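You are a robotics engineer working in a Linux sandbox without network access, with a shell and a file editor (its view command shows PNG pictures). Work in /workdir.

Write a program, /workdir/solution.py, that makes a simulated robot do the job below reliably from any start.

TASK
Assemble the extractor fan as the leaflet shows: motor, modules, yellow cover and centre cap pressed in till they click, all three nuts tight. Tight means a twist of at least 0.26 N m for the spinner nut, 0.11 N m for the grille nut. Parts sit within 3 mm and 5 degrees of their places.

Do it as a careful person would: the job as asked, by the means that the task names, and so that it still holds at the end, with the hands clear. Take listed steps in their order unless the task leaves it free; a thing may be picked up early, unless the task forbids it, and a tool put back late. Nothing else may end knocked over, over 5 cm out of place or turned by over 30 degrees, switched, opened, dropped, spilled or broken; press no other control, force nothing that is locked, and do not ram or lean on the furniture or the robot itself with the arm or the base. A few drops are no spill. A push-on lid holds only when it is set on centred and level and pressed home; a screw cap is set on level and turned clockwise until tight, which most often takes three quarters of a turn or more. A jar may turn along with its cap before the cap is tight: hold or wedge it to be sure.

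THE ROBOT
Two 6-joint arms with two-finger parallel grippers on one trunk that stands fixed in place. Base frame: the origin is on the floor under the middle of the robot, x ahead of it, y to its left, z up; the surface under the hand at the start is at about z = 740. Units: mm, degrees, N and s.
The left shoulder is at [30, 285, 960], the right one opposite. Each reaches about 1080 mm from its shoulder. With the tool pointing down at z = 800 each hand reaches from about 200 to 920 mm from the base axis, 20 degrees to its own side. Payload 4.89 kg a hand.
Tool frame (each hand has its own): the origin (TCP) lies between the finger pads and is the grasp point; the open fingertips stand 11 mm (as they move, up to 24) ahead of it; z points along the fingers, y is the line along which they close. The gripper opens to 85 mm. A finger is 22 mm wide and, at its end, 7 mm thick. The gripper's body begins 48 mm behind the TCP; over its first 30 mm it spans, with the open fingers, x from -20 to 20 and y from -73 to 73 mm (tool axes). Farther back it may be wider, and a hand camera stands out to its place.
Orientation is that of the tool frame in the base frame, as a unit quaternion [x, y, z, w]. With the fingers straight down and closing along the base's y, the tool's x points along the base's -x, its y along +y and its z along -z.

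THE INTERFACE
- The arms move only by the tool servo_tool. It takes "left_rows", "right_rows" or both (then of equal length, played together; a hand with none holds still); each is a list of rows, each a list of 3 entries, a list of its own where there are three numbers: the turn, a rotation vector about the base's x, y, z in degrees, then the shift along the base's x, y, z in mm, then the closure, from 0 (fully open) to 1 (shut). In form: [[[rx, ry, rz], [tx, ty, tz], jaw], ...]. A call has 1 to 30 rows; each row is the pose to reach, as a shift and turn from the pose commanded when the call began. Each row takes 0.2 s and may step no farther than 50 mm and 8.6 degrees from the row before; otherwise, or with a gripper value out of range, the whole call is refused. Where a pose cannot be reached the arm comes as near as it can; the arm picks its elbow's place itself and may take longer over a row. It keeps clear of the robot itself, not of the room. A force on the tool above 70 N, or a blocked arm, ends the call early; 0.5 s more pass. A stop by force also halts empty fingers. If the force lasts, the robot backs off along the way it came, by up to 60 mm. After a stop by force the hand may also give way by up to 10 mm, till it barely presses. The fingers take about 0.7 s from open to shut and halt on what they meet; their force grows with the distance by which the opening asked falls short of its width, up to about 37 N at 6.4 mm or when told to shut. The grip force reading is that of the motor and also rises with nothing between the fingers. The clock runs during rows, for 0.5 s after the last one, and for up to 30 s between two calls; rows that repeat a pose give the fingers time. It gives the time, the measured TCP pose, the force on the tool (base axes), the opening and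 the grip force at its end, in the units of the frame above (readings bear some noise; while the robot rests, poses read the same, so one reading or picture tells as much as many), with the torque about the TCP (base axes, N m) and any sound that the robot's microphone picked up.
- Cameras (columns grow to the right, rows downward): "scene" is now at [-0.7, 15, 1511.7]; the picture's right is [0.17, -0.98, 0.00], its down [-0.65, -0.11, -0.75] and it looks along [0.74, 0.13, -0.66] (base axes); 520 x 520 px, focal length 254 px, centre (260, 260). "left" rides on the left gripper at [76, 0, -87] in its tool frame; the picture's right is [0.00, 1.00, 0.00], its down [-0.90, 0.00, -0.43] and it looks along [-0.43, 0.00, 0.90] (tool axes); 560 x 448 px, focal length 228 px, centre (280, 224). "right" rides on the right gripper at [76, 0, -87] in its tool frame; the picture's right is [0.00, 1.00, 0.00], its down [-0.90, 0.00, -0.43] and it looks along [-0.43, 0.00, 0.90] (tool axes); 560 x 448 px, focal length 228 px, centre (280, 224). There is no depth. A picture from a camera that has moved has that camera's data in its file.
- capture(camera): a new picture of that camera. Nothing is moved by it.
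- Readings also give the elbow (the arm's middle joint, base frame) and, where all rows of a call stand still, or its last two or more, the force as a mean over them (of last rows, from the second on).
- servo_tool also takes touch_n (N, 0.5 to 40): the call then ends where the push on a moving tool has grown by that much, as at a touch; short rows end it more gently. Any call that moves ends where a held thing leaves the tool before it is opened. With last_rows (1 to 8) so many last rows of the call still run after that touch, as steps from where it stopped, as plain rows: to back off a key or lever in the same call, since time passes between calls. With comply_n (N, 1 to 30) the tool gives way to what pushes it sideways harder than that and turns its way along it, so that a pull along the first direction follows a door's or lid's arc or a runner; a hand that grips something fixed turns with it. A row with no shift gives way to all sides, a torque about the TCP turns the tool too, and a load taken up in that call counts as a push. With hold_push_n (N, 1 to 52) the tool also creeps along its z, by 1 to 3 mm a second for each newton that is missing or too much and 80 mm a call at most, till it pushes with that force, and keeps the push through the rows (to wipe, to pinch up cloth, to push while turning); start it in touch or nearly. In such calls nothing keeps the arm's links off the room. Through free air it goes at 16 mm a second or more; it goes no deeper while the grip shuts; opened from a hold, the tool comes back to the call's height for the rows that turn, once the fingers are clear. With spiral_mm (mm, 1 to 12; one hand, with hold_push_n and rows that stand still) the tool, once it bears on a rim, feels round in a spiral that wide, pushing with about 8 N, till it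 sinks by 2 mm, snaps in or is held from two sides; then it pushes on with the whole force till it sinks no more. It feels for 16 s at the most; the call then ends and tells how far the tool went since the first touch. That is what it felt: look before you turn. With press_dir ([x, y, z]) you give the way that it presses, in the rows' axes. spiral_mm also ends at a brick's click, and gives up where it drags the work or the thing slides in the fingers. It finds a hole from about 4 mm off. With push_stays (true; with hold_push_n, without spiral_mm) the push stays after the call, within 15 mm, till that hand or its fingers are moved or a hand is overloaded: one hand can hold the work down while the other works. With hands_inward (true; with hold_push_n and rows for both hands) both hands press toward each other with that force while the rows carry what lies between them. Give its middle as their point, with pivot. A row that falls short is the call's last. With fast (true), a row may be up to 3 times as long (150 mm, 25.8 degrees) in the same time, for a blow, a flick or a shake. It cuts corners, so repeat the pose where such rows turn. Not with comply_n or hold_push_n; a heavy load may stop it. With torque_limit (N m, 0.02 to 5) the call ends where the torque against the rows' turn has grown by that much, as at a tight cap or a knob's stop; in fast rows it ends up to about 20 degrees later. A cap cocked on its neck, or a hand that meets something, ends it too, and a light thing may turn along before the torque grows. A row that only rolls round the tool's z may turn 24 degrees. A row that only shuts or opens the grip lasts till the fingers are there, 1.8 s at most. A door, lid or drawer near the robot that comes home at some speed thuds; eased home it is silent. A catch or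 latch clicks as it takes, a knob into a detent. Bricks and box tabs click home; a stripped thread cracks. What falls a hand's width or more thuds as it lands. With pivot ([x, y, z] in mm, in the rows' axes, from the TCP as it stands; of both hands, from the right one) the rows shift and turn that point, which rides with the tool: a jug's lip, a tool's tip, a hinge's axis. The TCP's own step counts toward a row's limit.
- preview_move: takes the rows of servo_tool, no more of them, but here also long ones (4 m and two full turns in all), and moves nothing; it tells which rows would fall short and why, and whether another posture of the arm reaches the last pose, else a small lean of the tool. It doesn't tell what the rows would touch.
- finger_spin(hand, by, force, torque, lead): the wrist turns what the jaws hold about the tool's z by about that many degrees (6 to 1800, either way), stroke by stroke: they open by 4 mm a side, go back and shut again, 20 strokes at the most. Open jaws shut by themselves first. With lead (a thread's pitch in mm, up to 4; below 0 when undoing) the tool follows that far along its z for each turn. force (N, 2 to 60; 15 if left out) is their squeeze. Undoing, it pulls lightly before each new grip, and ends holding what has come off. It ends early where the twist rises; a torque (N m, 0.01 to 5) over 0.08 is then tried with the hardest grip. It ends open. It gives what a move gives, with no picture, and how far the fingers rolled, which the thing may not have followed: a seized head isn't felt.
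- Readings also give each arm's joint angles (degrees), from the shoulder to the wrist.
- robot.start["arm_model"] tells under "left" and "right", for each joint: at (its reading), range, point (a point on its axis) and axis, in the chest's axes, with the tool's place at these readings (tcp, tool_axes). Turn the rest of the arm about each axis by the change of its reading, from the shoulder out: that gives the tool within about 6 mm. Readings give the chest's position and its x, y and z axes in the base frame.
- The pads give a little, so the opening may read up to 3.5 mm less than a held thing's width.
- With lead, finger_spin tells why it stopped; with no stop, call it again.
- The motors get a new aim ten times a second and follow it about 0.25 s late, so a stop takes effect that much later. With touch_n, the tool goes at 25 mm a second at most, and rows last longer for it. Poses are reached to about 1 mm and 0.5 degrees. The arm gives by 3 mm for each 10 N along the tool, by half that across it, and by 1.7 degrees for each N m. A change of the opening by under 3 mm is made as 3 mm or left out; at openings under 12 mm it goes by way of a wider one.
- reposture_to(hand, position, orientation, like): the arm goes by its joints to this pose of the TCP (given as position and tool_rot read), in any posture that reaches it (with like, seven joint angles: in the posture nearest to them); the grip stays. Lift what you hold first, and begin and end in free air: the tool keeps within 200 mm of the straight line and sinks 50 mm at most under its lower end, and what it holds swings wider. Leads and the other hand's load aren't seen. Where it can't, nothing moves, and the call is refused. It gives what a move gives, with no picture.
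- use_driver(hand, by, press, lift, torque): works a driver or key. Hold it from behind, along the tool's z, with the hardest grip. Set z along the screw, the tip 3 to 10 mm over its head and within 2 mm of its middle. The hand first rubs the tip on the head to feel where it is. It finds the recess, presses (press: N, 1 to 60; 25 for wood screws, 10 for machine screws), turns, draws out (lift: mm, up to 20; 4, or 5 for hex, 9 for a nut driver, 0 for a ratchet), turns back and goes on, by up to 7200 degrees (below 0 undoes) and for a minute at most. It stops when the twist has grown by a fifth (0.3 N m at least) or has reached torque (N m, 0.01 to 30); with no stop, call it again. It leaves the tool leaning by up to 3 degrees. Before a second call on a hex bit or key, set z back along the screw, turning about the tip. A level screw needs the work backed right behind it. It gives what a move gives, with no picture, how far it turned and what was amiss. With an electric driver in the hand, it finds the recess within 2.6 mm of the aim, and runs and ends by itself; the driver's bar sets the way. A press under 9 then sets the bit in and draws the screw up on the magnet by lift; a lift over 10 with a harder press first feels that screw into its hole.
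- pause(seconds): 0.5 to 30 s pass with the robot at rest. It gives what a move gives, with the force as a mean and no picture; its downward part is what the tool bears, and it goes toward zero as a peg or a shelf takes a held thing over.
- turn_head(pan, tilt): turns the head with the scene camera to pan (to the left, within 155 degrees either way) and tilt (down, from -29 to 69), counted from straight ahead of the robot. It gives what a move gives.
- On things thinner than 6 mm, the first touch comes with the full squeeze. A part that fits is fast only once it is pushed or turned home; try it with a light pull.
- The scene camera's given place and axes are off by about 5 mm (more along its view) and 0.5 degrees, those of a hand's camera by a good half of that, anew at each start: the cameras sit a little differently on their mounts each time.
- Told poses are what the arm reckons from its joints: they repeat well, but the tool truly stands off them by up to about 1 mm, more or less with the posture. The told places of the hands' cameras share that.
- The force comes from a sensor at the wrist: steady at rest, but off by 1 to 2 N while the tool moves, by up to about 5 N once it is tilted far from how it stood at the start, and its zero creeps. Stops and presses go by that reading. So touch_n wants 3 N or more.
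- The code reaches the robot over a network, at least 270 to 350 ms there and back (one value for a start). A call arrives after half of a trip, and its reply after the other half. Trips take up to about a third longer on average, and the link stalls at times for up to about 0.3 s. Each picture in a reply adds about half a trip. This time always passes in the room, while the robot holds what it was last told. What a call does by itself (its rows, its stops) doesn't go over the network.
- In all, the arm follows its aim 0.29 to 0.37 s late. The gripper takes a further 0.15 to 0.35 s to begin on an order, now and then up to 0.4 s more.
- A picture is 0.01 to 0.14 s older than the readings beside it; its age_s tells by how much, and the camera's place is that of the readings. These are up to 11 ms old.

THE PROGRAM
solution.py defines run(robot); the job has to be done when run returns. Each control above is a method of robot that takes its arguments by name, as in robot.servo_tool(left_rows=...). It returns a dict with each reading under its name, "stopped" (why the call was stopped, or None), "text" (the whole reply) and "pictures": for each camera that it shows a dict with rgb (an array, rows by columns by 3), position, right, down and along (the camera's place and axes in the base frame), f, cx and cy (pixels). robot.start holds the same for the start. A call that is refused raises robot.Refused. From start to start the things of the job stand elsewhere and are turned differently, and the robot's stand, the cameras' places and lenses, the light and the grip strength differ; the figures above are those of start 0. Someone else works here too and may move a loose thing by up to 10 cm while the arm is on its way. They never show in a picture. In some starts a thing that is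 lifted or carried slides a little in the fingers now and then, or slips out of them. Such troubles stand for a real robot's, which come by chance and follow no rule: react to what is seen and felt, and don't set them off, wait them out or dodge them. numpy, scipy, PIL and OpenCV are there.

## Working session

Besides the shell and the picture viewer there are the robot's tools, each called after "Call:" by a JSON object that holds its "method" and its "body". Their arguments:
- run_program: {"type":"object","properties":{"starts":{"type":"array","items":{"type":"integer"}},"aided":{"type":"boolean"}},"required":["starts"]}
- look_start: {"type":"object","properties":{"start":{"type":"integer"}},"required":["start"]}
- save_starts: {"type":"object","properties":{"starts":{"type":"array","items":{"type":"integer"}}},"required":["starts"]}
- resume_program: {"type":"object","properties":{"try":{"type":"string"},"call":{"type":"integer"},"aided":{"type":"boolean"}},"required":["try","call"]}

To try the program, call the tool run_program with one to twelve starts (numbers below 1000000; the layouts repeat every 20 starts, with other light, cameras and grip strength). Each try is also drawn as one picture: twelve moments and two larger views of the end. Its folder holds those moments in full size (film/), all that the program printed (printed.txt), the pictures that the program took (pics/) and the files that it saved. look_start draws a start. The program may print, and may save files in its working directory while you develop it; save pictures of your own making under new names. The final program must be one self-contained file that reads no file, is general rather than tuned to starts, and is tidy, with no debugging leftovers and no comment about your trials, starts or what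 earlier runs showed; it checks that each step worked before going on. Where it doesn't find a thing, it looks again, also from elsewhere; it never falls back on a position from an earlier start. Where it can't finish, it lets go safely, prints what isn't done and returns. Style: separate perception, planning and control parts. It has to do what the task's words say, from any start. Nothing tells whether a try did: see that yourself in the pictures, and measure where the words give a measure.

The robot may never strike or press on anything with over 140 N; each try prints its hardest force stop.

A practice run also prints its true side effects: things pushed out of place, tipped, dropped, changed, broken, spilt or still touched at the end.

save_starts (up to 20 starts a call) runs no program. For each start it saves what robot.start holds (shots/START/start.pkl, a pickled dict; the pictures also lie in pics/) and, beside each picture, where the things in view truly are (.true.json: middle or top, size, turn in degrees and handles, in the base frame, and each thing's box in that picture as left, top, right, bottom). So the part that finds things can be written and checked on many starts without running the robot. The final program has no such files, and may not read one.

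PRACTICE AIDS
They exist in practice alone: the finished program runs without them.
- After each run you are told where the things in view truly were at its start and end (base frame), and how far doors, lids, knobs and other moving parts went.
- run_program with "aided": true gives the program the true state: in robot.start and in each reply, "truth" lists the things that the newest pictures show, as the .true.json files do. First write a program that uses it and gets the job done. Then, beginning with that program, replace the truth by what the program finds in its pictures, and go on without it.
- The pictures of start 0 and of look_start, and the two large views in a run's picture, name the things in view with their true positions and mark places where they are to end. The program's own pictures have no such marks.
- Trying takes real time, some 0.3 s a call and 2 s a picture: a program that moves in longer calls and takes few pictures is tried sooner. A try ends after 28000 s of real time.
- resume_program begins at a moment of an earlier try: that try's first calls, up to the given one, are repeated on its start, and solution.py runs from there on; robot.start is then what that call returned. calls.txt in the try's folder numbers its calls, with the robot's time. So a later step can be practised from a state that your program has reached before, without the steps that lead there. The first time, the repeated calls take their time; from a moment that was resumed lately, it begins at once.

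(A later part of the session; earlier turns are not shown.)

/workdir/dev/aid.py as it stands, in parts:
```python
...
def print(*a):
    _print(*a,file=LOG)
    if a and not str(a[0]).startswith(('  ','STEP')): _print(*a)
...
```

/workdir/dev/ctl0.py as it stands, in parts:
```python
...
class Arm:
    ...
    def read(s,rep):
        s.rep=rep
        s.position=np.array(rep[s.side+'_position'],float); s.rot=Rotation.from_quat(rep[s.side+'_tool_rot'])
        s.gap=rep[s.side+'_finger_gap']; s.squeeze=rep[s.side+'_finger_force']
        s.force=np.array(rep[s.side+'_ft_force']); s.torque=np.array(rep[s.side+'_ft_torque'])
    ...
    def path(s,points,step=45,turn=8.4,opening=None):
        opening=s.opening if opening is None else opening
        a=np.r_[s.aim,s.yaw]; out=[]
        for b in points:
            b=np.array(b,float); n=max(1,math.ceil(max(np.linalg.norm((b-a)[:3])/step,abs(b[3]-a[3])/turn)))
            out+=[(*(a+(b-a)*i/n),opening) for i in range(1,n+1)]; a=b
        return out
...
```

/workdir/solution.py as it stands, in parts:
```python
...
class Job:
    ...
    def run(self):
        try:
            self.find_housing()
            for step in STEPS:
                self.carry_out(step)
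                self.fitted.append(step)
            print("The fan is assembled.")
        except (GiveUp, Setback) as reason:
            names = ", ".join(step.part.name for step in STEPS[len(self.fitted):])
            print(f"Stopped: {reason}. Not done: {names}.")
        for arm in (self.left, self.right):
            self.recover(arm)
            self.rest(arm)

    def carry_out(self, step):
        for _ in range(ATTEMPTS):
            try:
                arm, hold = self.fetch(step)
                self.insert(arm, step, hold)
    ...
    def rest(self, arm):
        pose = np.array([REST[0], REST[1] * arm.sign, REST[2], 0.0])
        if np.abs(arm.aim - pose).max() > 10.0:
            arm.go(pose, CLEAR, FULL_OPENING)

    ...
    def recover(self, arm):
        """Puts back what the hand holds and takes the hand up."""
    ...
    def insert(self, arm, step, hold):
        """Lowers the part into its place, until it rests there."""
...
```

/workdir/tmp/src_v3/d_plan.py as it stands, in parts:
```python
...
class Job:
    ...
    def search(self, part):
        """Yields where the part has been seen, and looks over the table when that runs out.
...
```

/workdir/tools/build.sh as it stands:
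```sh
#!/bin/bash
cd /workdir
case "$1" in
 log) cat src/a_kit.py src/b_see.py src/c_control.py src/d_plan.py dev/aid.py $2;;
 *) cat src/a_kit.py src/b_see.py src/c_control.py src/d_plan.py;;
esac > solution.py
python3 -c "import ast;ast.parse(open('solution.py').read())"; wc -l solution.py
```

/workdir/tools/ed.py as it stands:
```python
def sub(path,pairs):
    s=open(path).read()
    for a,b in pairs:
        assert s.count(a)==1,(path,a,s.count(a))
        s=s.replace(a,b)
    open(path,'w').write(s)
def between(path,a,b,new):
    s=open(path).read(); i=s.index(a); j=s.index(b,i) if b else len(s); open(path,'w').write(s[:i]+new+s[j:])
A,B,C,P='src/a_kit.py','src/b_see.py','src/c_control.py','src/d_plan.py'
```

Call:
{"method": "run_program", "body": {"starts": [39,48,51,25,104,44], "aided": true}}

```text
start 39: the program ran to its end; ended at 860 s after 304 calls; force stops 0; side effects: none; picture: runs/036_start39/film.png
truly, at the start (base frame, mm): fan housing middle [784.0, 69.0, 802.0], turned 117.0 degrees; fan impeller middle [877.0, -169.0, 760.0], turned -90.0 degrees; motor capacitor middle [755.0, -300.0, 760.0], turned -90.0 degrees; insect screen middle [710.0, 370.0, 753.0], turned -90.0 degrees; front grille middle [875.0, 370.0, 778.0], turned -90.0 degrees; fan motor middle [890.0, -325.0, 782.0], turned -90.0 degrees; spinner nut middle [815.0, -335.0, 750.0], turned -90.0 degrees; timer module middle [765.0, -150.0, 756.0], turned -90.0 degrees; humidity sensor middle [753.0, -215.0, 756.0], turned -90.0 degrees; terminal cover middle [690.0, -165.0, 752.0], turned -90.0 degrees; grille nut middle [690.0, -255.0, 750.0], turned -90.0 degrees; grille nut middle [690.0, -330.0, 750.0], turned -90.0 degrees; centre cap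 middle [815.0, -260.0, 750.0], turned -90.0 degrees; green parts tray middle [815.0, 370.0, 745.0], turned -90.0 degrees; module tray middle [795.0, -240.0, 745.0], turned -90.0 degrees
truly, at the end (base frame, mm): fan housing middle [784.0, 69.0, 802.0], turned 117.0 degrees; fan impeller middle [784.0, 70.0, 816.0], turned -93.0 degrees; motor capacitor middle [699.0, 96.0, 822.0], turned 72.0 degrees; insect screen middle [784.0, 69.0, 835.0], turned -99.0 degrees; front grille middle [784.0, 69.0, 836.0], turned 117.0 degrees; spinner nut middle [784.0, 69.0, 839.0], turned -109.0 degrees; terminal cover middle [742.0, -3.0, 815.0], turned 117.0 degrees; grille nut middle [817.0, 4.0, 857.0], turned -180.0 degrees; grille nut middle [751.0, 134.0, 857.0], turned -5.0 degrees; centre cap middle [784.0, 69.0, 870.0], turned -63.0 degrees
TW spinner nut | limit 0.26 from 0.0: stopped True hand 18.8 nut -9.0 base -8.0 rest -0.08 | limit 0.29 from 0.02: stopped True hand 8.2 nut -6.0 base -5.0 rest -0.12
TW grille nut | limit 0.11 from 0.02: stopped True hand 0.2 nut -1.0 base 0.0 rest -0.06 | limit 0.14 from 0.01: stopped True hand 0.5 nut 0.0 base 0.0 rest -0.04
TW grille nut | limit 0.11 from 0.07: stopped True hand 0.4 nut 0.0 base 0.0 rest -0.11 | limit 0.14 from 0.01: stopped True hand 0.6 nut -1.0 base 0.0 rest -0.12
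The fan is assembled.
END t 859.4 cpu 107

start 48: the program ran to its end; ended at 990 s after 346 calls; force stops 0; side effects: none; picture: runs/036_start48/film.png
truly, at the start (base frame, mm): fan housing middle [518.0, 44.0, 802.0], turned -154.0 degrees; fan impeller middle [677.0, -218.0, 760.0], turned -90.0 degrees; motor capacitor middle [555.0, -350.0, 760.0], turned -90.0 degrees; insect screen middle [510.0, 320.0, 753.0], turned -90.0 degrees; front grille middle [675.0, 320.0, 778.0], turned -90.0 degrees; fan motor middle [690.0, -375.0, 782.0], turned -90.0 degrees; spinner nut middle [615.0, -385.0, 750.0], turned -90.0 degrees; timer module middle [565.0, -200.0, 756.0], turned -90.0 degrees; humidity sensor middle [553.0, -265.0, 756.0], turned -90.0 degrees; terminal cover middle [490.0, -215.0, 752.0], turned -90.0 degrees; grille nut middle [490.0, -305.0, 750.0], turned -90.0 degrees; grille nut middle [490.0, -380.0, 750.0], turned -90.0 degrees; centre cap middle [641.0, -311.0, 750.0], turned 46.0 degrees; module tray middle [595.0, -290.0, 745.0], turned -90.0 degrees; green parts tray middle [615.0, 320.0, 745.0], turned -90.0 degrees; fan leaflet middle [879.0, -28.0, 873.0], turned -93.0 degrees
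truly, at the end (base frame, mm): fan housing middle [519.0, 45.0, 802.0], turned -154.0 degrees; fan impeller middle [519.0, 47.0, 816.0], turned -92.0 degrees; motor capacitor middle [492.0, -39.0, 822.0], turned 161.0 degrees; insect screen middle [520.0, 46.0, 835.0], turned -119.0 degrees; front grille middle [519.0, 45.0, 836.0], turned -153.0 degrees; fan motor middle [519.0, 45.0, 804.0], turned 36.0 degrees; spinner nut middle [519.0, 45.0, 839.0], turned -108.0 degrees; terminal cover middle [591.0, 3.0, 815.0], turned -153.0 degrees; grille nut middle [454.0, 13.0, 857.0], turned 74.0 degrees; grille nut middle [585.0, 78.0, 857.0], turned -89.0 degrees; centre cap middle [519.0, 45.0, 870.0], turned 72.0 degrees; green parts tray middle [615.0, 320.0, 745.0], turned -90.0 degrees; module tray middle [595.0, -290.0, 745.0], turned -90.0 degrees
Trying the motor again: the motor slipped out of the fingers.
Trying the motor again: the motor slipped out of the fingers.
TW spinner nut | limit 0.26 from -0.02: stopped True hand 26.9 nut -12.0 base -12.0 rest -0.14 | limit 0.29 from 0.0: stopped True hand 8.2 nut -6.0 base -6.0 rest -0.13
TW grille nut | limit 0.11 from 0.02: stopped True hand 0.3 nut -1.0 base 0.0 rest -0.11 | limit 0.14 from 0.01: stopped True hand 0.3 nut 0.0 base 0.0 rest -0.11
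TW grille nut | limit 0.11 from 0.01: stopped True hand 0.4 nut -1.0 base 0.0 rest -0.12 | limit 0.14 from 0.02: stopped True hand 0.5 nut 0.0 base 0.0 rest -0.13
Trying the centre cap again: it did not go into its place.
The fan is assembled.
END t 989.7 cpu 111

start 51: the program ran to its end; ended at 960 s after 339 calls; force stops 0; side effects: none; picture: runs/036_start51/film.png
truly, at the start (base frame, mm): fan housing middle [774.0, 136.0, 802.0], turned 94.0 degrees; fan impeller middle [872.0, -146.0, 760.0], turned -89.0 degrees; motor capacitor middle [753.0, -280.0, 760.0], turned -89.0 degrees; insect screen middle [710.0, 439.0, 753.0], turned -90.0 degrees; front grille middle [875.0, 440.0, 778.0], turned -90.0 degrees; fan motor middle [889.0, -302.0, 782.0], turned -89.0 degrees; spinner nut middle [814.0, -313.0, 750.0], turned -89.0 degrees; timer module middle [760.0, -130.0, 756.0], turned -89.0 degrees; humidity sensor middle [749.0, -195.0, 756.0], turned -89.0 degrees; terminal cover middle [685.0, -146.0, 752.0], turned -89.0 degrees; grille nut middle [687.0, -236.0, 750.0], turned -89.0 degrees; grille nut middle [689.0, -311.0, 750.0], turned -89.0 degrees; centre cap middle [812.0, -238.0, 750.0], turned -89.0 degrees; module tray middle [792.0, -219.0, 745.0], turned -89.0 degrees
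truly, at the end (base frame, mm): fan housing middle [773.0, 135.0, 802.0], turned 93.0 degrees; fan impeller middle [774.0, 136.0, 816.0], turned -129.0 degrees; insect screen middle [774.0, 135.0, 835.0], turned -96.0 degrees; front grille middle [773.0, 135.0, 836.0], turned 93.0 degrees; fan motor middle [773.0, 135.0, 804.0], turned -129.0 degrees; grille nut middle [769.0, 208.0, 857.0], turned -25.0 degrees; grille nut middle [777.0, 62.0, 857.0], turned 158.0 degrees; centre cap middle [773.0, 135.0, 870.0], turned -99.0 degrees
TW spinner nut | limit 0.26 from 0.0: stopped True hand 23.0 nut -11.0 base -11.0 rest -0.14 | limit 0.29 from 0.01: stopped True hand 8.1 nut -6.0 base -6.0 rest -0.06
TW grille nut | limit 0.11 from 0.03: stopped True hand 0.1 nut -1.0 base 0.0 rest -0.08 | limit 0.14 from 0.0: stopped True hand 0.4 nut 0.0 base 0.0 rest -0.11
TW grille nut | limit 0.11 from 0.05: stopped True hand 0.3 nut -1.0 base 0.0 rest -0.12 | limit 0.14 from 0.03: stopped True hand 0.5 nut 0.0 base 0.0 rest -0.11
The fan is assembled.
END t 959.9 cpu 93

start 25: the program ran to its end; ended at 738 s after 271 calls; force stops 0; side effects: none; picture: runs/036_start25/film.png
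truly, at the start (base frame, mm): fan housing middle [711.0, 104.0, 802.0], turned -90.0 degrees; fan impeller middle [835.0, -189.0, 760.0], turned -90.0 degrees; motor capacitor middle [713.0, -321.0, 760.0], turned -90.0 degrees; insect screen middle [660.0, 370.0, 753.0], turned -90.0 degrees; front grille middle [825.0, 370.0, 778.0], turned -90.0 degrees; fan motor middle [848.0, -346.0, 782.0], turned -90.0 degrees; spinner nut middle [773.0, -356.0, 750.0], turned -90.0 degrees; timer module middle [723.0, -171.0, 756.0], turned -90.0 degrees; humidity sensor middle [705.0, -227.0, 756.0], turned -72.0 degrees; terminal cover middle [648.0, -186.0, 752.0], turned -90.0 degrees; grille nut middle [648.0, -276.0, 750.0], turned -90.0 degrees; grille nut middle [648.0, -351.0, 750.0], turned -90.0 degrees; centre cap middle [773.0, -281.0, 750.0], turned -90.0 degrees; module tray middle [753.0, -261.0, 745.0], turned -90.0 degrees
truly, at the end (base frame, mm): fan housing middle [711.0, 102.0, 802.0], turned -96.0 degrees; fan impeller middle [710.0, 103.0, 816.0], turned -81.0 degrees; motor capacitor middle [768.0, 34.0, 822.0], turned -141.0 degrees; insect screen middle [710.0, 103.0, 835.0], turned -104.0 degrees; front grille middle [711.0, 102.0, 836.0], turned -96.0 degrees; fan motor middle [711.0, 102.0, 804.0], turned -81.0 degrees; spinner nut middle [711.0, 102.0, 839.0], turned -102.0 degrees; terminal cover middle [785.0, 139.0, 815.0], turned -96.0 degrees; centre cap middle [711.0, 102.0, 870.0], turned -66.0 degrees; green parts tray middle [765.0, 370.0, 745.0], turned -90.0 degrees; module tray middle [753.0, -261.0, 745.0], turned -90.0 degrees
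TW spinner nut | limit 0.26 from 0.02: stopped True hand 1.0 nut -1.0 base -1.0 rest -0.13 | limit 0.29 from 0.02: stopped True hand 1.4 nut -1.0 base -1.0 rest -0.14
TW grille nut | limit 0.11 from 0.05: stopped True hand 0.7 nut 0.0 base 0.0 rest -0.17 | limit 0.14 from 0.0: stopped True hand 0.6 nut 0.0 base 0.0 rest -0.18
TW grille nut | limit 0.11 from 0.03: stopped True hand 0.3 nut 0.0 base 0.0 rest -0.11 | limit 0.14 from 0.03: stopped True hand 0.5 nut 0.0 base 0.0 rest -0.14
The fan is assembled.
END t 738.0 cpu 95

start 104: the program ran to its end; ended at 757 s after 281 calls; force stops 0; side effects: none; picture: runs/036_start104/film.png
truly, at the start (base frame, mm): fan housing middle [622.0, 154.0, 802.0], turned 168.0 degrees; fan impeller middle [775.0, -119.0, 760.0], turned -96.0 degrees; motor capacitor middle [640.0, -236.0, 760.0], turned -96.0 degrees; insect screen middle [607.0, 429.0, 753.0], turned -90.0 degrees; front grille middle [772.0, 428.0, 778.0], turned -90.0 degrees; fan motor middle [772.0, -276.0, 782.0], turned -96.0 degrees; spinner nut middle [696.0, -278.0, 750.0], turned -96.0 degrees; timer module middle [666.0, -88.0, 756.0], turned -96.0 degrees; humidity sensor middle [650.0, -181.0, 756.0], turned -140.0 degrees; terminal cover middle [590.0, -95.0, 752.0], turned -96.0 degrees; grille nut middle [580.0, -185.0, 750.0], turned -96.0 degrees; grille nut middle [572.0, -259.0, 750.0], turned -96.0 degrees; centre cap middle [704.0, -203.0, 750.0], turned -96.0 degrees; green parts tray middle [712.0, 429.0, 745.0], turned -90.0 degrees; module tray middle [686.0, -181.0, 745.0], turned -96.0 degrees
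truly, at the end (base frame, mm): fan housing middle [623.0, 153.0, 802.0], turned 166.0 degrees; fan impeller middle [624.0, 154.0, 816.0], turned -123.0 degrees; motor capacitor middle [548.0, 106.0, 822.0], turned 99.0 degrees; insect screen middle [624.0, 153.0, 835.0], turned -99.0 degrees; front grille middle [623.0, 153.0, 836.0], turned 166.0 degrees; fan motor middle [623.0, 153.0, 804.0], turned -78.0 degrees; spinner nut middle [623.0, 153.0, 839.0], turned -95.0 degrees; terminal cover middle [650.0, 75.0, 815.0], turned 166.0 degrees; grille nut middle [552.0, 171.0, 857.0], turned 49.0 degrees; centre cap middle [623.0, 153.0, 870.0], turned -64.0 degrees; green parts tray middle [712.0, 429.0, 745.0], turned -90.0 degrees; module tray middle [686.0, -181.0, 745.0], turned -96.0 degrees
TW spinner nut | limit 0.26 from 0.05: stopped True hand 1.0 nut -1.0 base 0.0 rest -0.16 | limit 0.29 from 0.04: stopped True hand 1.2 nut -1.0 base -1.0 rest -0.1
TW grille nut | limit 0.11 from 0.03: stopped True hand 0.7 nut 1.0 base 0.0 rest -0.17 | limit 0.14 from 0.0: stopped True hand 4.6 nut 0.0 base 0.0 rest -0.17
TW grille nut | limit 0.11 from -0.02: stopped True hand 0.5 nut -1.0 base 0.0 rest -0.18 | limit 0.14 from 0.05: stopped True hand 0.5 nut -1.0 base 0.0 rest -0.19
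The fan is assembled.
END t 756.8 cpu 92

start 44: the program ran to its end; ended at 757 s after 272 calls; force stops 0; side effects: none; picture: runs/036_start44/film.png
truly, at the start (base frame, mm): fan housing middle [622.0, 154.0, 802.0], turned 168.0 degrees; fan impeller middle [775.0, -119.0, 760.0], turned -96.0 degrees; motor capacitor middle [640.0, -236.0, 760.0], turned -96.0 degrees; insect screen middle [607.0, 429.0, 753.0], turned -90.0 degrees; front grille middle [772.0, 428.0, 778.0], turned -90.0 degrees; fan motor middle [772.0, -276.0, 782.0], turned -96.0 degrees; spinner nut middle [696.0, -278.0, 750.0], turned -96.0 degrees; timer module middle [666.0, -88.0, 756.0], turned -96.0 degrees; humidity sensor middle [650.0, -181.0, 756.0], turned -140.0 degrees; terminal cover middle [590.0, -95.0, 752.0], turned -96.0 degrees; grille nut middle [580.0, -185.0, 750.0], turned -96.0 degrees; grille nut middle [572.0, -259.0, 750.0], turned -96.0 degrees; centre cap middle [704.0, -203.0, 750.0], turned -96.0 degrees; module tray middle [686.0, -181.0, 745.0], turned -96.0 degrees; green parts tray middle [712.0, 429.0, 745.0], turned -90.0 degrees; yellow t-shirt middle [983.0, -306.0, 776.0], its own corners (two of the hem, then the upper outer ends) [[904.0, -310.0, 745.0], [976.0, -302.0, 745.0], [1032.0, -404.0, 745.0], [928.0, -229.0, 745.0]], the middle of its top edge [1067.0, -329.0, 749.0], 21% lying open
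truly, at the end (base frame, mm): fan housing middle [624.0, 154.0, 802.0], turned 163.0 degrees; fan impeller middle [625.0, 154.0, 816.0], turned -128.0 degrees; motor capacitor middle [546.0, 110.0, 822.0], turned 97.0 degrees; insect screen middle [624.0, 154.0, 835.0], turned -102.0 degrees; front grille middle [624.0, 153.0, 836.0], turned 163.0 degrees; fan motor middle [624.0, 154.0, 804.0], turned -83.0 degrees; spinner nut middle [624.0, 154.0, 839.0], turned -105.0 degrees; terminal cover middle [647.0, 73.0, 815.0], turned 163.0 degrees; grille nut middle [554.0, 175.0, 857.0], turned 33.0 degrees; grille nut middle [694.0, 132.0, 857.0], turned -140.0 degrees; centre cap middle [624.0, 153.0, 870.0], turned -68.0 degrees; green parts tray middle [712.0, 429.0, 745.0], turned -90.0 degrees; module tray middle [686.0, -181.0, 745.0], turned -96.0 degrees
TW spinner nut | limit 0.26 from 0.03: stopped True hand 1.0 nut -1.0 base -1.0 rest -0.17 | limit 0.29 from 0.03: stopped True hand 1.1 nut -1.0 base -1.0 rest -0.12
TW grille nut | limit 0.11 from 0.03: stopped True hand 0.5 nut -1.0 base 0.0 rest -0.15 | limit 0.14 from 0.01: stopped True hand 0.1 nut -1.0 base 0.0 rest -0.13
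TW grille nut | limit 0.11 from 0.02: stopped True hand 0.6 nut -1.0 base 0.0 rest -0.16 | limit 0.14 from 0.05: stopped True hand 0.3 nut -1.0 base 0.0 rest -0.14
The fan is assembled.
END t 756.5 cpu 84
```

```bash
cd /workdir && tools/build.sh && cmp solution.py tmp/solution_v3.py && echo clean again
```

```text
1528 solution.py
clean again
```

```bash
cd /workdir; sed -n '/^STEP centre cap/,$p' runs/036_start48/log.txt | cut -c1-260 | head -70
```

```text
STEP centre cap t=861.8 call 298
  #299 t=866.7 r n=19 p=[640.1, -310.2, 800.4] y=0 F=[0.3, 0.1, -0.1] Tz=0.01 g=57.7/0   |  cap[641, -311, 744, 46, 0] sing[518, 44, 740, -154, 0]
  #300 look right centre cap
  EYES part 0.1s ('up', 0, [640.8, -310.4, 744.0, -3.0], 'err', [-0.2, 0.6, 0.0, 0.0], 0.88)
  #301 t=870.1 r n=8 p=[641.1, -310.1, 769.1] y=0 F=[0.1, 0.5, -0.5] Tz=0.01 g=57.7/0 {'touch_n': 5.0}  |  cap[641, -311, 744, 46, 0] sing[518, 44, 740, -154, 0]
  #302 t=872.8 r n=1 p=[641.1, -310.2, 769.0] y=0 F=[0.1, 0.4, -0.3] Tz=0.02 g=41.2/28   |  cap[641, -311, 744, 46, 0] sing[518, 44, 740, -154, 0]
  #303 look right centre cap
  EYES hold 0.1s ('axis', 0, 'hold', [-0.3, 0.0, -25.0, -0.2], 'seen-hold', [0.0, -0.0, 0.0, 0.0], 'true-hold', [0.2, -0.8, 0.0, 0.0])
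  #304 t=877.4 r n=14 p=[517.7, 44.2, 908.9] y=27 F=[0.4, -0.3, 0.2] Tz=0.01 g=41.2/28   |  cap[518, 44, 893, 72, 0] sing[518, 44, 740, -154, 0]
  #305 look right centre cap
  EYES hold 0.2s ('axis', 2, 'hold', [-0.3, 0.0, -25.0, -0.2], 'seen-hold', [-0.0, 0.0, 9.3, 0.0], 'true-hold', [0.5, -0.3, 9.1, 0.0])
  EYES housing 0.3s ([516.9, 43.8, 740.0, -153.5], 'err', [-1.1, -0.2, 0.5], 0.85)
  #306 t=882.2 r n=16 p=[517.0, 43.7, 886.0] y=27 F=[0.3, 0.3, 0.3] Tz=0.01 g=41.2/28 {'touch_n': 4.0} ['stopped in row 14 (right hand): the force on the tool change..far along as the tool got'] |  cap[517, 44, 870, 72, 0] sing[518, 44, 740, -154, 0]
  #307 t=883.8 r n=3 p=[517.0, 43.8, 886.0] y=27 F=[0.3, 0.2, 0.9] Tz=0.0 g=41.2/28 {'touch_n': 6.0} ['stopped in row 3 (right hand): the force on the tool changed..far along as the tool got'] |  cap[517, 44, 870, 72, 0] sing[518, 44, 740, -154, 0]
  #308 t=885.6 r n=4 p=[517.1, 43.7, 885.8] y=27 F=[-1.2, -1.1, 6.7] Tz=0.04 g=41.2/27 {'hold_push_n': 7.0}  |  cap[518, 44, 870, 72, 0] sing[518, 44, 740, -154, 0]
  #309 look right centre cap
  EYES hold 0.2s ('axis', 2, 'hold', [-0.3, 0.0, -15.7, -0.2], 'seen-hold', [0.0, -0.0, -0.2, 0.0], 'true-hold', [1.3, -0.1, -0.1, 0.0])
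  #310 t=887.6 r n=1 p=[517.4, 44.0, 900.1] y=27 F=[0.3, 0.2, -1.0] Tz=0.0 g=41.2/28   |  cap[518, 44, 884, 72, 0] sing[518, 44, 740, -154, 0]
  #311 t=889.1 r n=2 p=[517.3, 44.0, 900.1] y=27 F=[0.3, 0.3, -0.9] Tz=-0.01 g=41.2/28   |  cap[517, 44, 884, 72, 0] sing[518, 44, 740, -154, 0]
  #312 look right centre cap
  EYES hold 0.2s ('axis', 2, 'hold', [-0.3, 0.0, -15.7, -0.2], 'seen-hold', [-0.0, 0.0, -0.0, 0.0], 'true-hold', [0.1, 0.1, -0.4, 0.0])
  EYES housing 0.3s ([517.0, 44.3, 740.0, -153.5], 'err', [-1.0, 0.3, 0.5], 0.82)
  #313 t=893.1 r n=13 p=[517.0, 44.7, 885.7] y=27 F=[0.2, 0.0, 0.3] Tz=0.01 g=41.2/28 {'touch_n': 4.0} ['stopped in row 11 (right hand): the force on the tool change..far along as the tool got'] |  cap[517, 44, 870, 72, 0] sing[518, 44, 740, -154, 0]
  #314 t=894.7 r n=3 p=[517.0, 44.7, 885.7] y=27 F=[0.0, 0.3, 0.6] Tz=0.01 g=41.2/28 {'touch_n': 6.0} ['stopped in row 3 (right hand): the force on the tool changed..far along as the tool got'] |  cap[517, 44, 870, 72, 0] sing[518, 44, 740, -154, 0]
  #315 t=896.5 r n=4 p=[517.0, 44.7, 885.7] y=27 F=[-1.0, -0.9, 6.5] Tz=0.02 g=41.2/28 {'hold_push_n': 7.0}  |  cap[517, 44, 870, 72, 0] sing[518, 44, 740, -154, 0]
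  #316 look right centre cap
  EYES hold 0.2s ('axis', 2, 'hold', [-0.3, 0.0, -15.7, -0.2], 'seen-hold', [0.0, -0.0, -0.1, 0.0], 'true-hold', [0.0, -0.6, -0.0, 0.0])
  #317 t=914.6 r n=4 p=[517.1, 43.1, 885.8] y=25 F=[1.5, 4.3, 6.7] Tz=-0.06 g=41.2/27 {'hold_push_n': 9.0, 'spiral_mm': 3.0} ['the right tool went since the first touch: [0.1, -1.5, 0.1]'] |  cap[517, 43, 870, 70, 1] sing[519, 45, 740, -154, 0]
  #318 t=916.0 r n=1 p=[516.4, 41.6, 900.0] y=25 F=[-0.2, 0.1, -0.7] Tz=-0.01 g=41.2/28   |  cap[517, 41, 884, 70, 1] sing[519, 45, 740, -154, 0]
  #319 t=917.5 r n=2 p=[516.7, 44.6, 900.3] y=25 F=[0.4, -0.2, -0.4] Tz=0.0 g=41.2/28   |  cap[517, 44, 884, 70, 1] sing[519, 45, 740, -154, 0]
  #320 look right centre cap
  EYES hold 0.1s ('axis', 2, 'hold', [-0.3, 0.0, -15.7, -0.2], 'seen-hold', [-0.0, 0.0, 0.0, 0.0], 'true-hold', [0.4, -0.7, -0.6, 1.0])
  EYES housing 0.4s ([518.1, 45.2, 740.0, -153.3], 'err', [-0.9, 0.2, 0.7], 0.83)
  #321 t=921.5 r n=13 p=[517.8, 45.2, 885.9] y=25 F=[-0.1, -0.3, 0.9] Tz=0.01 g=41.2/28 {'touch_n': 4.0} ['stopped in row 11 (right hand): the force on the tool change..far along as the tool got'] |  cap[518, 45, 870, 70, 1] sing[519, 45, 740, -154, 0]
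  #322 t=923.1 r n=3 p=[517.8, 45.2, 885.9] y=25 F=[-0.2, 0.0, 1.3] Tz=0.0 g=41.2/28 {'touch_n': 6.0} ['stopped in row 3 (right hand): the force on the tool changed..far along as the tool got'] |  cap[518, 45, 870, 70, 1] sing[519, 45, 740, -154, 0]
  #323 t=924.9 r n=4 p=[517.8, 45.2, 885.7] y=25 F=[-1.5, -0.8, 6.8] Tz=-0.03 g=41.2/28 {'hold_push_n': 7.0}  |  cap[518, 45, 870, 70, 1] sing[519, 45, 740, -154, 0]
  #324 look right centre cap
  EYES hold 0.2s ('axis', 2, 'hold', [-0.3, 0.0, -15.7, -0.2], 'seen-hold', [-0.0, 0.0, -0.0, 0.0], 'true-hold', [0.4, -0.3, -0.0, 1.0])
  #325 t=942.9 r n=4 p=[517.8, 43.6, 885.9] y=26 F=[3.2, 3.7, 7.6] Tz=-0.08 g=41.2/28 {'hold_push_n': 9.0, 'spiral_mm': 3.0} ['the right tool went since the first touch: [0.1, -1.9, 0.1]'] |  cap[518, 43, 870, 71, 1] sing[519, 45, 740, -154, 0]
  #326 t=944.2 r n=1 p=[516.6, 42.0, 900.6] y=26 F=[0.0, 0.2, -0.3] Tz=-0.01 g=41.2/28   |  cap[517, 42, 884, 71, 1] sing[519, 45, 740, -154, 0]
Trying the centre cap again: it did not go into its place.
  #327 t=947.9 r n=13 p=[639.6, -310.3, 804.5] y=0 F=[0.6, 0.1, 0.0] Tz=0.02 g=40.9/27   |  cap[640, -311, 794, 45, 1] sing[519, 45, 740, -154, 0]
  #328 t=951.0 r n=10 p=[640.2, -310.1, 766.8] y=0 F=[0.3, 0.2, 0.1] Tz=0.01 g=40.9/28 {'touch_n': 4.0}  |  cap[640, -311, 756, 45, 1] sing[519, 45, 740, -154, 0]
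  #329 t=953.3 r n=3 p=[640.3, -310.1, 767.2] y=0 F=[0.3, 0.2, 0.0] Tz=0.0 g=55.2/0   |  cap[636, -311, 744, 46, 0] sing[519, 45, 740, -154, 0]
  #330 t=955.2 r n=4 p=[640.0, -310.2, 920.0] y=0 F=[-0.1, -0.1, -0.3] Tz=-0.01 g=55.2/0   |  cap[636, -311, 744, 46, 0] sing[519, 45, 740, -154, 0]
  #331 t=957.2 r n=4 p=[640.9, -310.2, 800.7] y=-0 F=[0.3, -0.3, 0.0] Tz=0.02 g=58.0/0   |  cap[636, -311, 744, 46, 0] sing[519, 45, 740, -154, 0]
  #332 look right centre cap
  EYES part 0.4s ('up', 0, [635.8, -311.0, 744.0, -3.9], 'err', [-0.2, -0.0, 0.0, 0.0], 0.84)
  #333 t=961.0 r n=9 p=[636.0, -311.3, 768.9] y=-0 F=[0.1, 0.0, 0.0] Tz=0.0 g=58.0/0 {'touch_n': 5.0}  |  cap[636, -311, 744, 46, 0] sing[519, 45, 740, -154, 0]
  #334 t=963.6 r n=1 p=[635.9, -311.2, 768.9] y=-0 F=[0.1, 0.1, 0.3] Tz=0.01 g=41.2/29   |  cap[636, -311, 744, 45, 0] sing[519, 45, 740, -154, 0]
  #335 look right centre cap
  EYES hold 0.2s ('axis', 0, 'hold', [-0.1, 0.0, -24.9, 0.3], 'seen-hold', [-0.6, -0.0, 0.0, 0.0], 'true-hold', [0.2, 0.2, 0.0, 0.0])
  #336 t=968.3 r n=14 p=[518.8, 45.6, 909.3] y=26 F=[-0.2, -0.1, 0.0] Tz=0.01 g=41.2/28   |  cap[519, 45, 884, 72, 0] sing[519, 45, 740, -154, 0]
  #337 look right centre cap
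  EYES hold 0.1s ('axis', 2, 'hold', [-0.1, 0.0, -24.9, 0.3], 'seen-hold', [0.0, -0.0, -0.7, 0.0], 'true-hold', [0.0, -0.6, -0.4, 0.0])
  EYES housing 0.3s ([518.6, 45.4, 740.0, -153.1], 'err', [-0.4, 0.4, 0.9], 0.87)
  #338 t=973.1 r n=13 p=[519.6, 45.7, 890.2] y=26 F=[0.6, 0.0, 1.2] Tz=0.01 g=41.2/28 {'touch_n': 4.0} ['stopped in row 13 (right hand): the force on the tool change..far along as the tool got'] |  cap[520, 45, 865, 72, 0] sing[519, 45, 740, -154, 0]
  #339 t=975.2 r n=3 p=[519.5, 45.6, 890.2] y=26 F=[0.3, -0.2, 0.2] Tz=0.01 g=50.4/0   |  cap[519, 45, 865, 72, 0] sing[519, 45, 740, -154, 0]
  #340 t=976.5 r n=1 p=[519.1, 45.3, 910.8] y=26 F=[-0.2, 0.3, -0.6] Tz=0.01 g=50.4/0   |  cap[519, 45, 865, 72, 0] sing[519, 45, 740, -154, 0]
  #341 t=978.6 r n=1 p=[519.2, 45.5, 911.3] y=26 F=[-0.2, 0.1, -0.4] Tz=0.0 g=0.0/22   |  cap[519, 45, 865, 72, 0] sing[519, 45, 740, -154, 0]
  #342 t=981.0 r n=6 p=[519.3, 45.3, 901.4] y=26 F=[0.3, 0.0, 0.9] Tz=0.01 g=0.0/22 {'touch_n': 3.0} ['stopped in row 6 (right hand): the force on the tool changed..far along as the tool got'] |  cap[520, 45, 865, 72, 0] sing[519, 45, 740, -154, 0]
  #343 t=982.6 r n=3 p=[519.1, 45.8, 900.2] y=26 F=[-2.3, -2.3, 13.4] Tz=0.02 g=0.0/18 {'hold_push_n': 14.0} ['heard: snap'] |  cap[519, 45, 864, 72, 0] sing[519, 45, 740, -154, 0]
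  #344 t=985.0 r n=6 p=[519.1, 45.8, 900.1] y=26 F=[-5.1, -4.7, 28.1] Tz=0.01 g=0.0/19 {'hold_push_n': 28.0}  |  cap[519, 45, 864, 72, 0] sing[519, 45, 740, -154, 0]
  #345 t=986.2 r n=1 p=[519.0, 45.6, 927.0] y=26 F=[-0.1, -0.1, -0.5] Tz=-0.02 g=0.0/21   |  cap[519, 45, 864, 72, 0] sing[519, 45, 740, -154, 0]
The fan is assembled.
  #346 t=989.7 r n=12 p=[430.0, -429.4, 990.6] y=-0 F=[-0.2, -0.1, -0.3] Tz=0.0 g=85.1/0   |  cap[519, 45, 864, 72, 0] sing[519, 45, 740, -154, 0]
END t 989.7 cpu 111
```

```bash
cd /workdir && cat > tmp/tw2.py <<'EOF'
import glob,re,numpy as np
res={}
for f in sorted(glob.glob('runs/0[23]*_start*/log.txt')):
    txt=open(f).read()
    for blk in re.split(r'(?m)^STEP ',txt)[1:]:
        if not blk.startswith('spinner nut') or 'Stopped' in blk: continue
        L=[l for l in blk.split('TW')[0].split('\n') if "'torque_limit': 0.3}" in l]
        if not L: continue
        gf=int(re.search(r'g=[\d.]+/(\d+)',L[0]).group(1))
        res.setdefault((gf,f.split('/')[1].split('_')[1]),[]).append(' '.join((re.search(r'stopped in row (\d+)',l).group(1) if 'stopped in row' in l else '-')+'/'+re.search(r' n=(\d+)',l).group(1) for l in L))
for k in sorted(res): print(k,res[k])
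EOF
./py tmp/tw2.py; grep -h "'torque_limit'" runs/036_start48/log.txt | sed -n 5,16p | cut -c1-150
```

```text
(27, 'start39') ['9/29 3/15']
(28, 'start39') ['10/29 3/15', '9/29 3/15', '10/29 6/15']
(28, 'start48') ['10/29 5/15', '9/29 3/15']
(29, 'start31') ['10/29 3/15', '7/29 3/15']
(29, 'start48') ['9/29 3/15', '8/29 7/15']
(29, 'start51') ['9/29 6/15']
(30, 'start23') ['14/29 3/15']
(30, 'start51') ['9/29 3/15', '9/29 3/15']
(31, 'start28') ['9/29 3/15']
(31, 'start29') ['5/29 3/15', '8/29 3/15']
(31, 'start30') ['11/29 3/15', '10/29 7/15', '10/29 3/15']
(32, 'start37') ['7/29 8/15', '12/29 3/15']
(32, 'start40') ['13/29 3/15', '10/29 3/15']
(33, 'start42') ['6/29 3/15', '12/29 3/15']
(34, 'start34') ['9/29 5/15']
(35, 'start104') ['9/29 3/15']
(35, 'start20') ['9/29 3/15']
(35, 'start24') ['14/29 3/15', '11/29 3/15', '12/29 3/15']
(35, 'start34') ['9/29 3/15']
(35, 'start52') ['9/29 3/15']
(36, 'start41') ['9/29 3/15', '7/29 3/15', '7/29 3/15']
(36, 'start56') ['11/29 3/15']
(37, 'start47') ['10/29 3/15']
(37, 'start56') ['11/29 3/15', '11/29 3/15']
(38, 'start26') ['9/29 3/15']
(38, 'start47') ['10/29 3/15', '12/29 3/15', '10/29 3/15']
(39, 'start25') ['9/29 3/15']
(39, 'start26') ['8/29 3/15']
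(40, 'start25') ['9/29 3/15', '9/29 3/15', '8/29 3/15']
(40, 'start32') ['10/29 3/15', '8/29 3/15']
(40, 'start35') ['9/29 3/15', '10/29 3/15']
(40, 'start38') ['6/29 3/15', '13/29 3/15']
(41, 'start36') ['9/29 5/15', '10/29 3/15']
(42, 'start27') ['9/29 3/15', '10/29 3/15']
(42, 'start33') ['12/29 3/15', '11/29 3/15']
(42, 'start44') ['10/29 3/15']
(43, 'start22') ['8/29 4/15']
(43, 'start44') ['10/29 3/15']
(43, 'start45') ['10/29 3/15', '8/29 3/15']
(44, 'start21') ['8/29 3/15']
(44, 'start43') ['12/29 3/15']
  #107 t=343.2 r n=14 p=[517.8, 44.0, 861.1] y=-130 F=[0.2, 0.3, 0.7] Tz=0.02 g=22.1/28 {'torque_limit': 0.1}  |  nut[518, 44, 834, -85, 0] sing[518, 
  #109 t=352.9 r n=14 p=[517.9, 44.0, 860.0] y=-130 F=[-0.2, 0.2, 0.0] Tz=0.01 g=22.1/29 {'torque_limit': 0.1}  |  nut[518, 44, 833, -52, 0] sing[518,
  #111 t=362.8 r n=14 p=[517.9, 44.0, 859.5] y=-130 F=[-0.3, -0.5, 0.5] Tz=0.01 g=21.6/29 {'torque_limit': 0.1}  |  nut[518, 44, 832, -17, 0] sing[518
  #113 t=370.4 r n=14 p=[518.0, 43.8, 859.6] y=153 F=[0.0, 0.2, -0.3] Tz=-0.1 g=21.6/29 {'torque_limit': 0.1} ['stopped in row 4 (right hand): the tor
  #115 t=377.4 r n=29 p=[517.0, 44.2, 858.5] y=129 F=[-0.1, 0.2, 0.2] Tz=-0.19 g=21.6/28 {'torque_limit': 0.3} ['stopped in row 9 (right hand): the to
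  #117 t=381.3 r n=15 p=[517.0, 44.3, 858.6] y=128 F=[-0.4, 0.2, 0.3] Tz=-0.14 g=21.6/28 {'torque_limit': 0.3} ['stopped in row 3 (right hand): the to
  #121 t=397.1 r n=29 p=[517.5, 44.9, 858.6] y=76 F=[-0.1, 0.2, 0.3] Tz=-0.14 g=21.6/28 {'torque_limit': 0.26} ['stopped in row 29 (right hand): the t
  #124 t=404.9 r n=29 p=[516.8, 43.9, 858.6] y=68 F=[0.3, 0.1, 0.8] Tz=-0.13 g=21.6/30 {'torque_limit': 0.29} ['stopped in row 11 (right hand): the to
  #235 t=658.5 r n=14 p=[451.5, 11.9, 881.6] y=-129 F=[-0.2, 0.0, 0.1] Tz=0.02 g=23.2/29 {'torque_limit': 0.1}  |  nut[452, 12, 855, 142, 0] sing[518,
  #237 t=668.4 r n=14 p=[452.1, 12.0, 882.0] y=-129 F=[0.5, 0.0, 0.0] Tz=0.02 g=23.5/29 {'torque_limit': 0.1}  |  nut[452, 12, 854, 175, 0] sing[518, 
  #239 t=678.6 r n=14 p=[451.7, 12.2, 881.3] y=-129 F=[0.8, -0.1, 0.0] Tz=0.02 g=23.5/29 {'torque_limit': 0.1}  |  nut[452, 12, 854, -151, 0] sing[518
  #241 t=688.4 r n=14 p=[451.4, 12.3, 880.6] y=-129 F=[0.4, -0.3, 0.1] Tz=-0.01 g=24.1/29 {'torque_limit': 0.1}  |  nut[452, 12, 853, -117, 0] sing[51
```

```bash
cd /workdir && cat > tmp/e.py <<'EOF'
import sys; sys.path.insert(0,'tools')
from ed import *
sub(P,[("""        for arm in (self.left, self.right):
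            self.recover(arm)
            self.rest(arm)

""","""        for arm in (self.left, self.right):
            try:
                self.recover(arm)
                self.rest(arm)
            except Setback as reason:
                print(f"The {arm.side} hand stays where it is: {reason}.")

""")])
EOF
./py tmp/e.py && tools/build.sh && diff tmp/solution_v3.py solution.py; awk 'length>110' solution.py | head; grep -n "#" solution.py | grep -v "# ====" | cut -c1-150; cp solution.py tmp/solution_v4.py; rm -rf tmp/src_v4; cp -r src tmp/src_v4
```

```text
1531 solution.py
1103,1104c1103,1107
<             self.recover(arm)
<             self.rest(arm)
---
>             try:
>                 self.recover(arm)
>                 self.rest(arm)
>             except Setback as reason:
>                 print(f"The {arm.side} hand stays where it is: {reason}.")
17:# The kit
30:    size: tuple           # length, breadth and height
31:    width: float          # between the fingers
32:    grip: float           # fingertips above its underside
33:    ways: int = 0         # ways round in which it fits; 0 if it is round
34:    flats: bool = False   # whether the fingers have to be square to it
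66:    angles: tuple = ()    # how it is turned from upright: about z, then about y
96:    place: tuple          # x and y in the housing's frame
97:    seat: float           # underside above the table when it is home
98:    entry: float          # underside above the table where it can first meet the housing
99:    proud: float = 0.0    # how far above its seat it rests before it is pressed or screwed
100:    press: float = 0.0    # N
102:    twist: float = 0.0    # N m that count as tight
141:# Perception
148:    half: tuple           # the radius, or half the length and half the breadth
149:    z: tuple              # bottom and top, or the height of an outline
151:    traced: bool = True   # whether its edges are looked for; it hides others in any case
280:# Small features which tell that a part lies this way up, and the score above which they are there.
395:    merits: np.ndarray    # from 0 to 1: how distinct each edge is, and how near its place
396:    shown: float          # the share of the edges that is in sight
544:# Colours, as ranges of log(red / green) and of log(blue / green). Glare pales them all.
729:# Control
733:WRIST_RANGE = 163.0     # roll to either side of the wrist's middle
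734:GIVE = 0.45             # mm by which the commanded pose lies past the tool for each newton
764:    # ---- what the arm can do
790:    # ---- readings
821:    # ---- rows
863:    # ---- moves through free air
917:    # ---- moves in touch
953:    # ---- turning nuts
975:# Planning
978:CLEAR = TABLE + 180.0               # an empty hand at this height passes over the whole fan
979:CARRY = STUD_TOP + 24.0             # and so does a part with its underside at this height
982:# Where to look for parts: how far beyond the housing, how far to the hand's own side, and the yaw.
985:SWING = TABLE + 85.0                # the hand can pitch freely at this height
986:TIPPING_YAW = 90.0                  # the right hand then tips a part with its wrist well off the table
987:QUARTER_TURN = (-20.0, 70.0)        # the hand's pitch as it takes a fallen part and as it sets it down
988:TOPPLE = (-42.0, 75.0)              # the cap can't stand on its rim, so it is tipped past that
1086:        self.doubted = set()    # parts that may have fallen over
1087:        self.blocked = []       # poses of the hand from which a part could not be taken
1123:    # ---- sharing the work between the hands
1160:    # ---- looking
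1237:    # ---- taking and putting down
1365:    # ---- setting up what has fallen over
1407:    # ---- fitting
```

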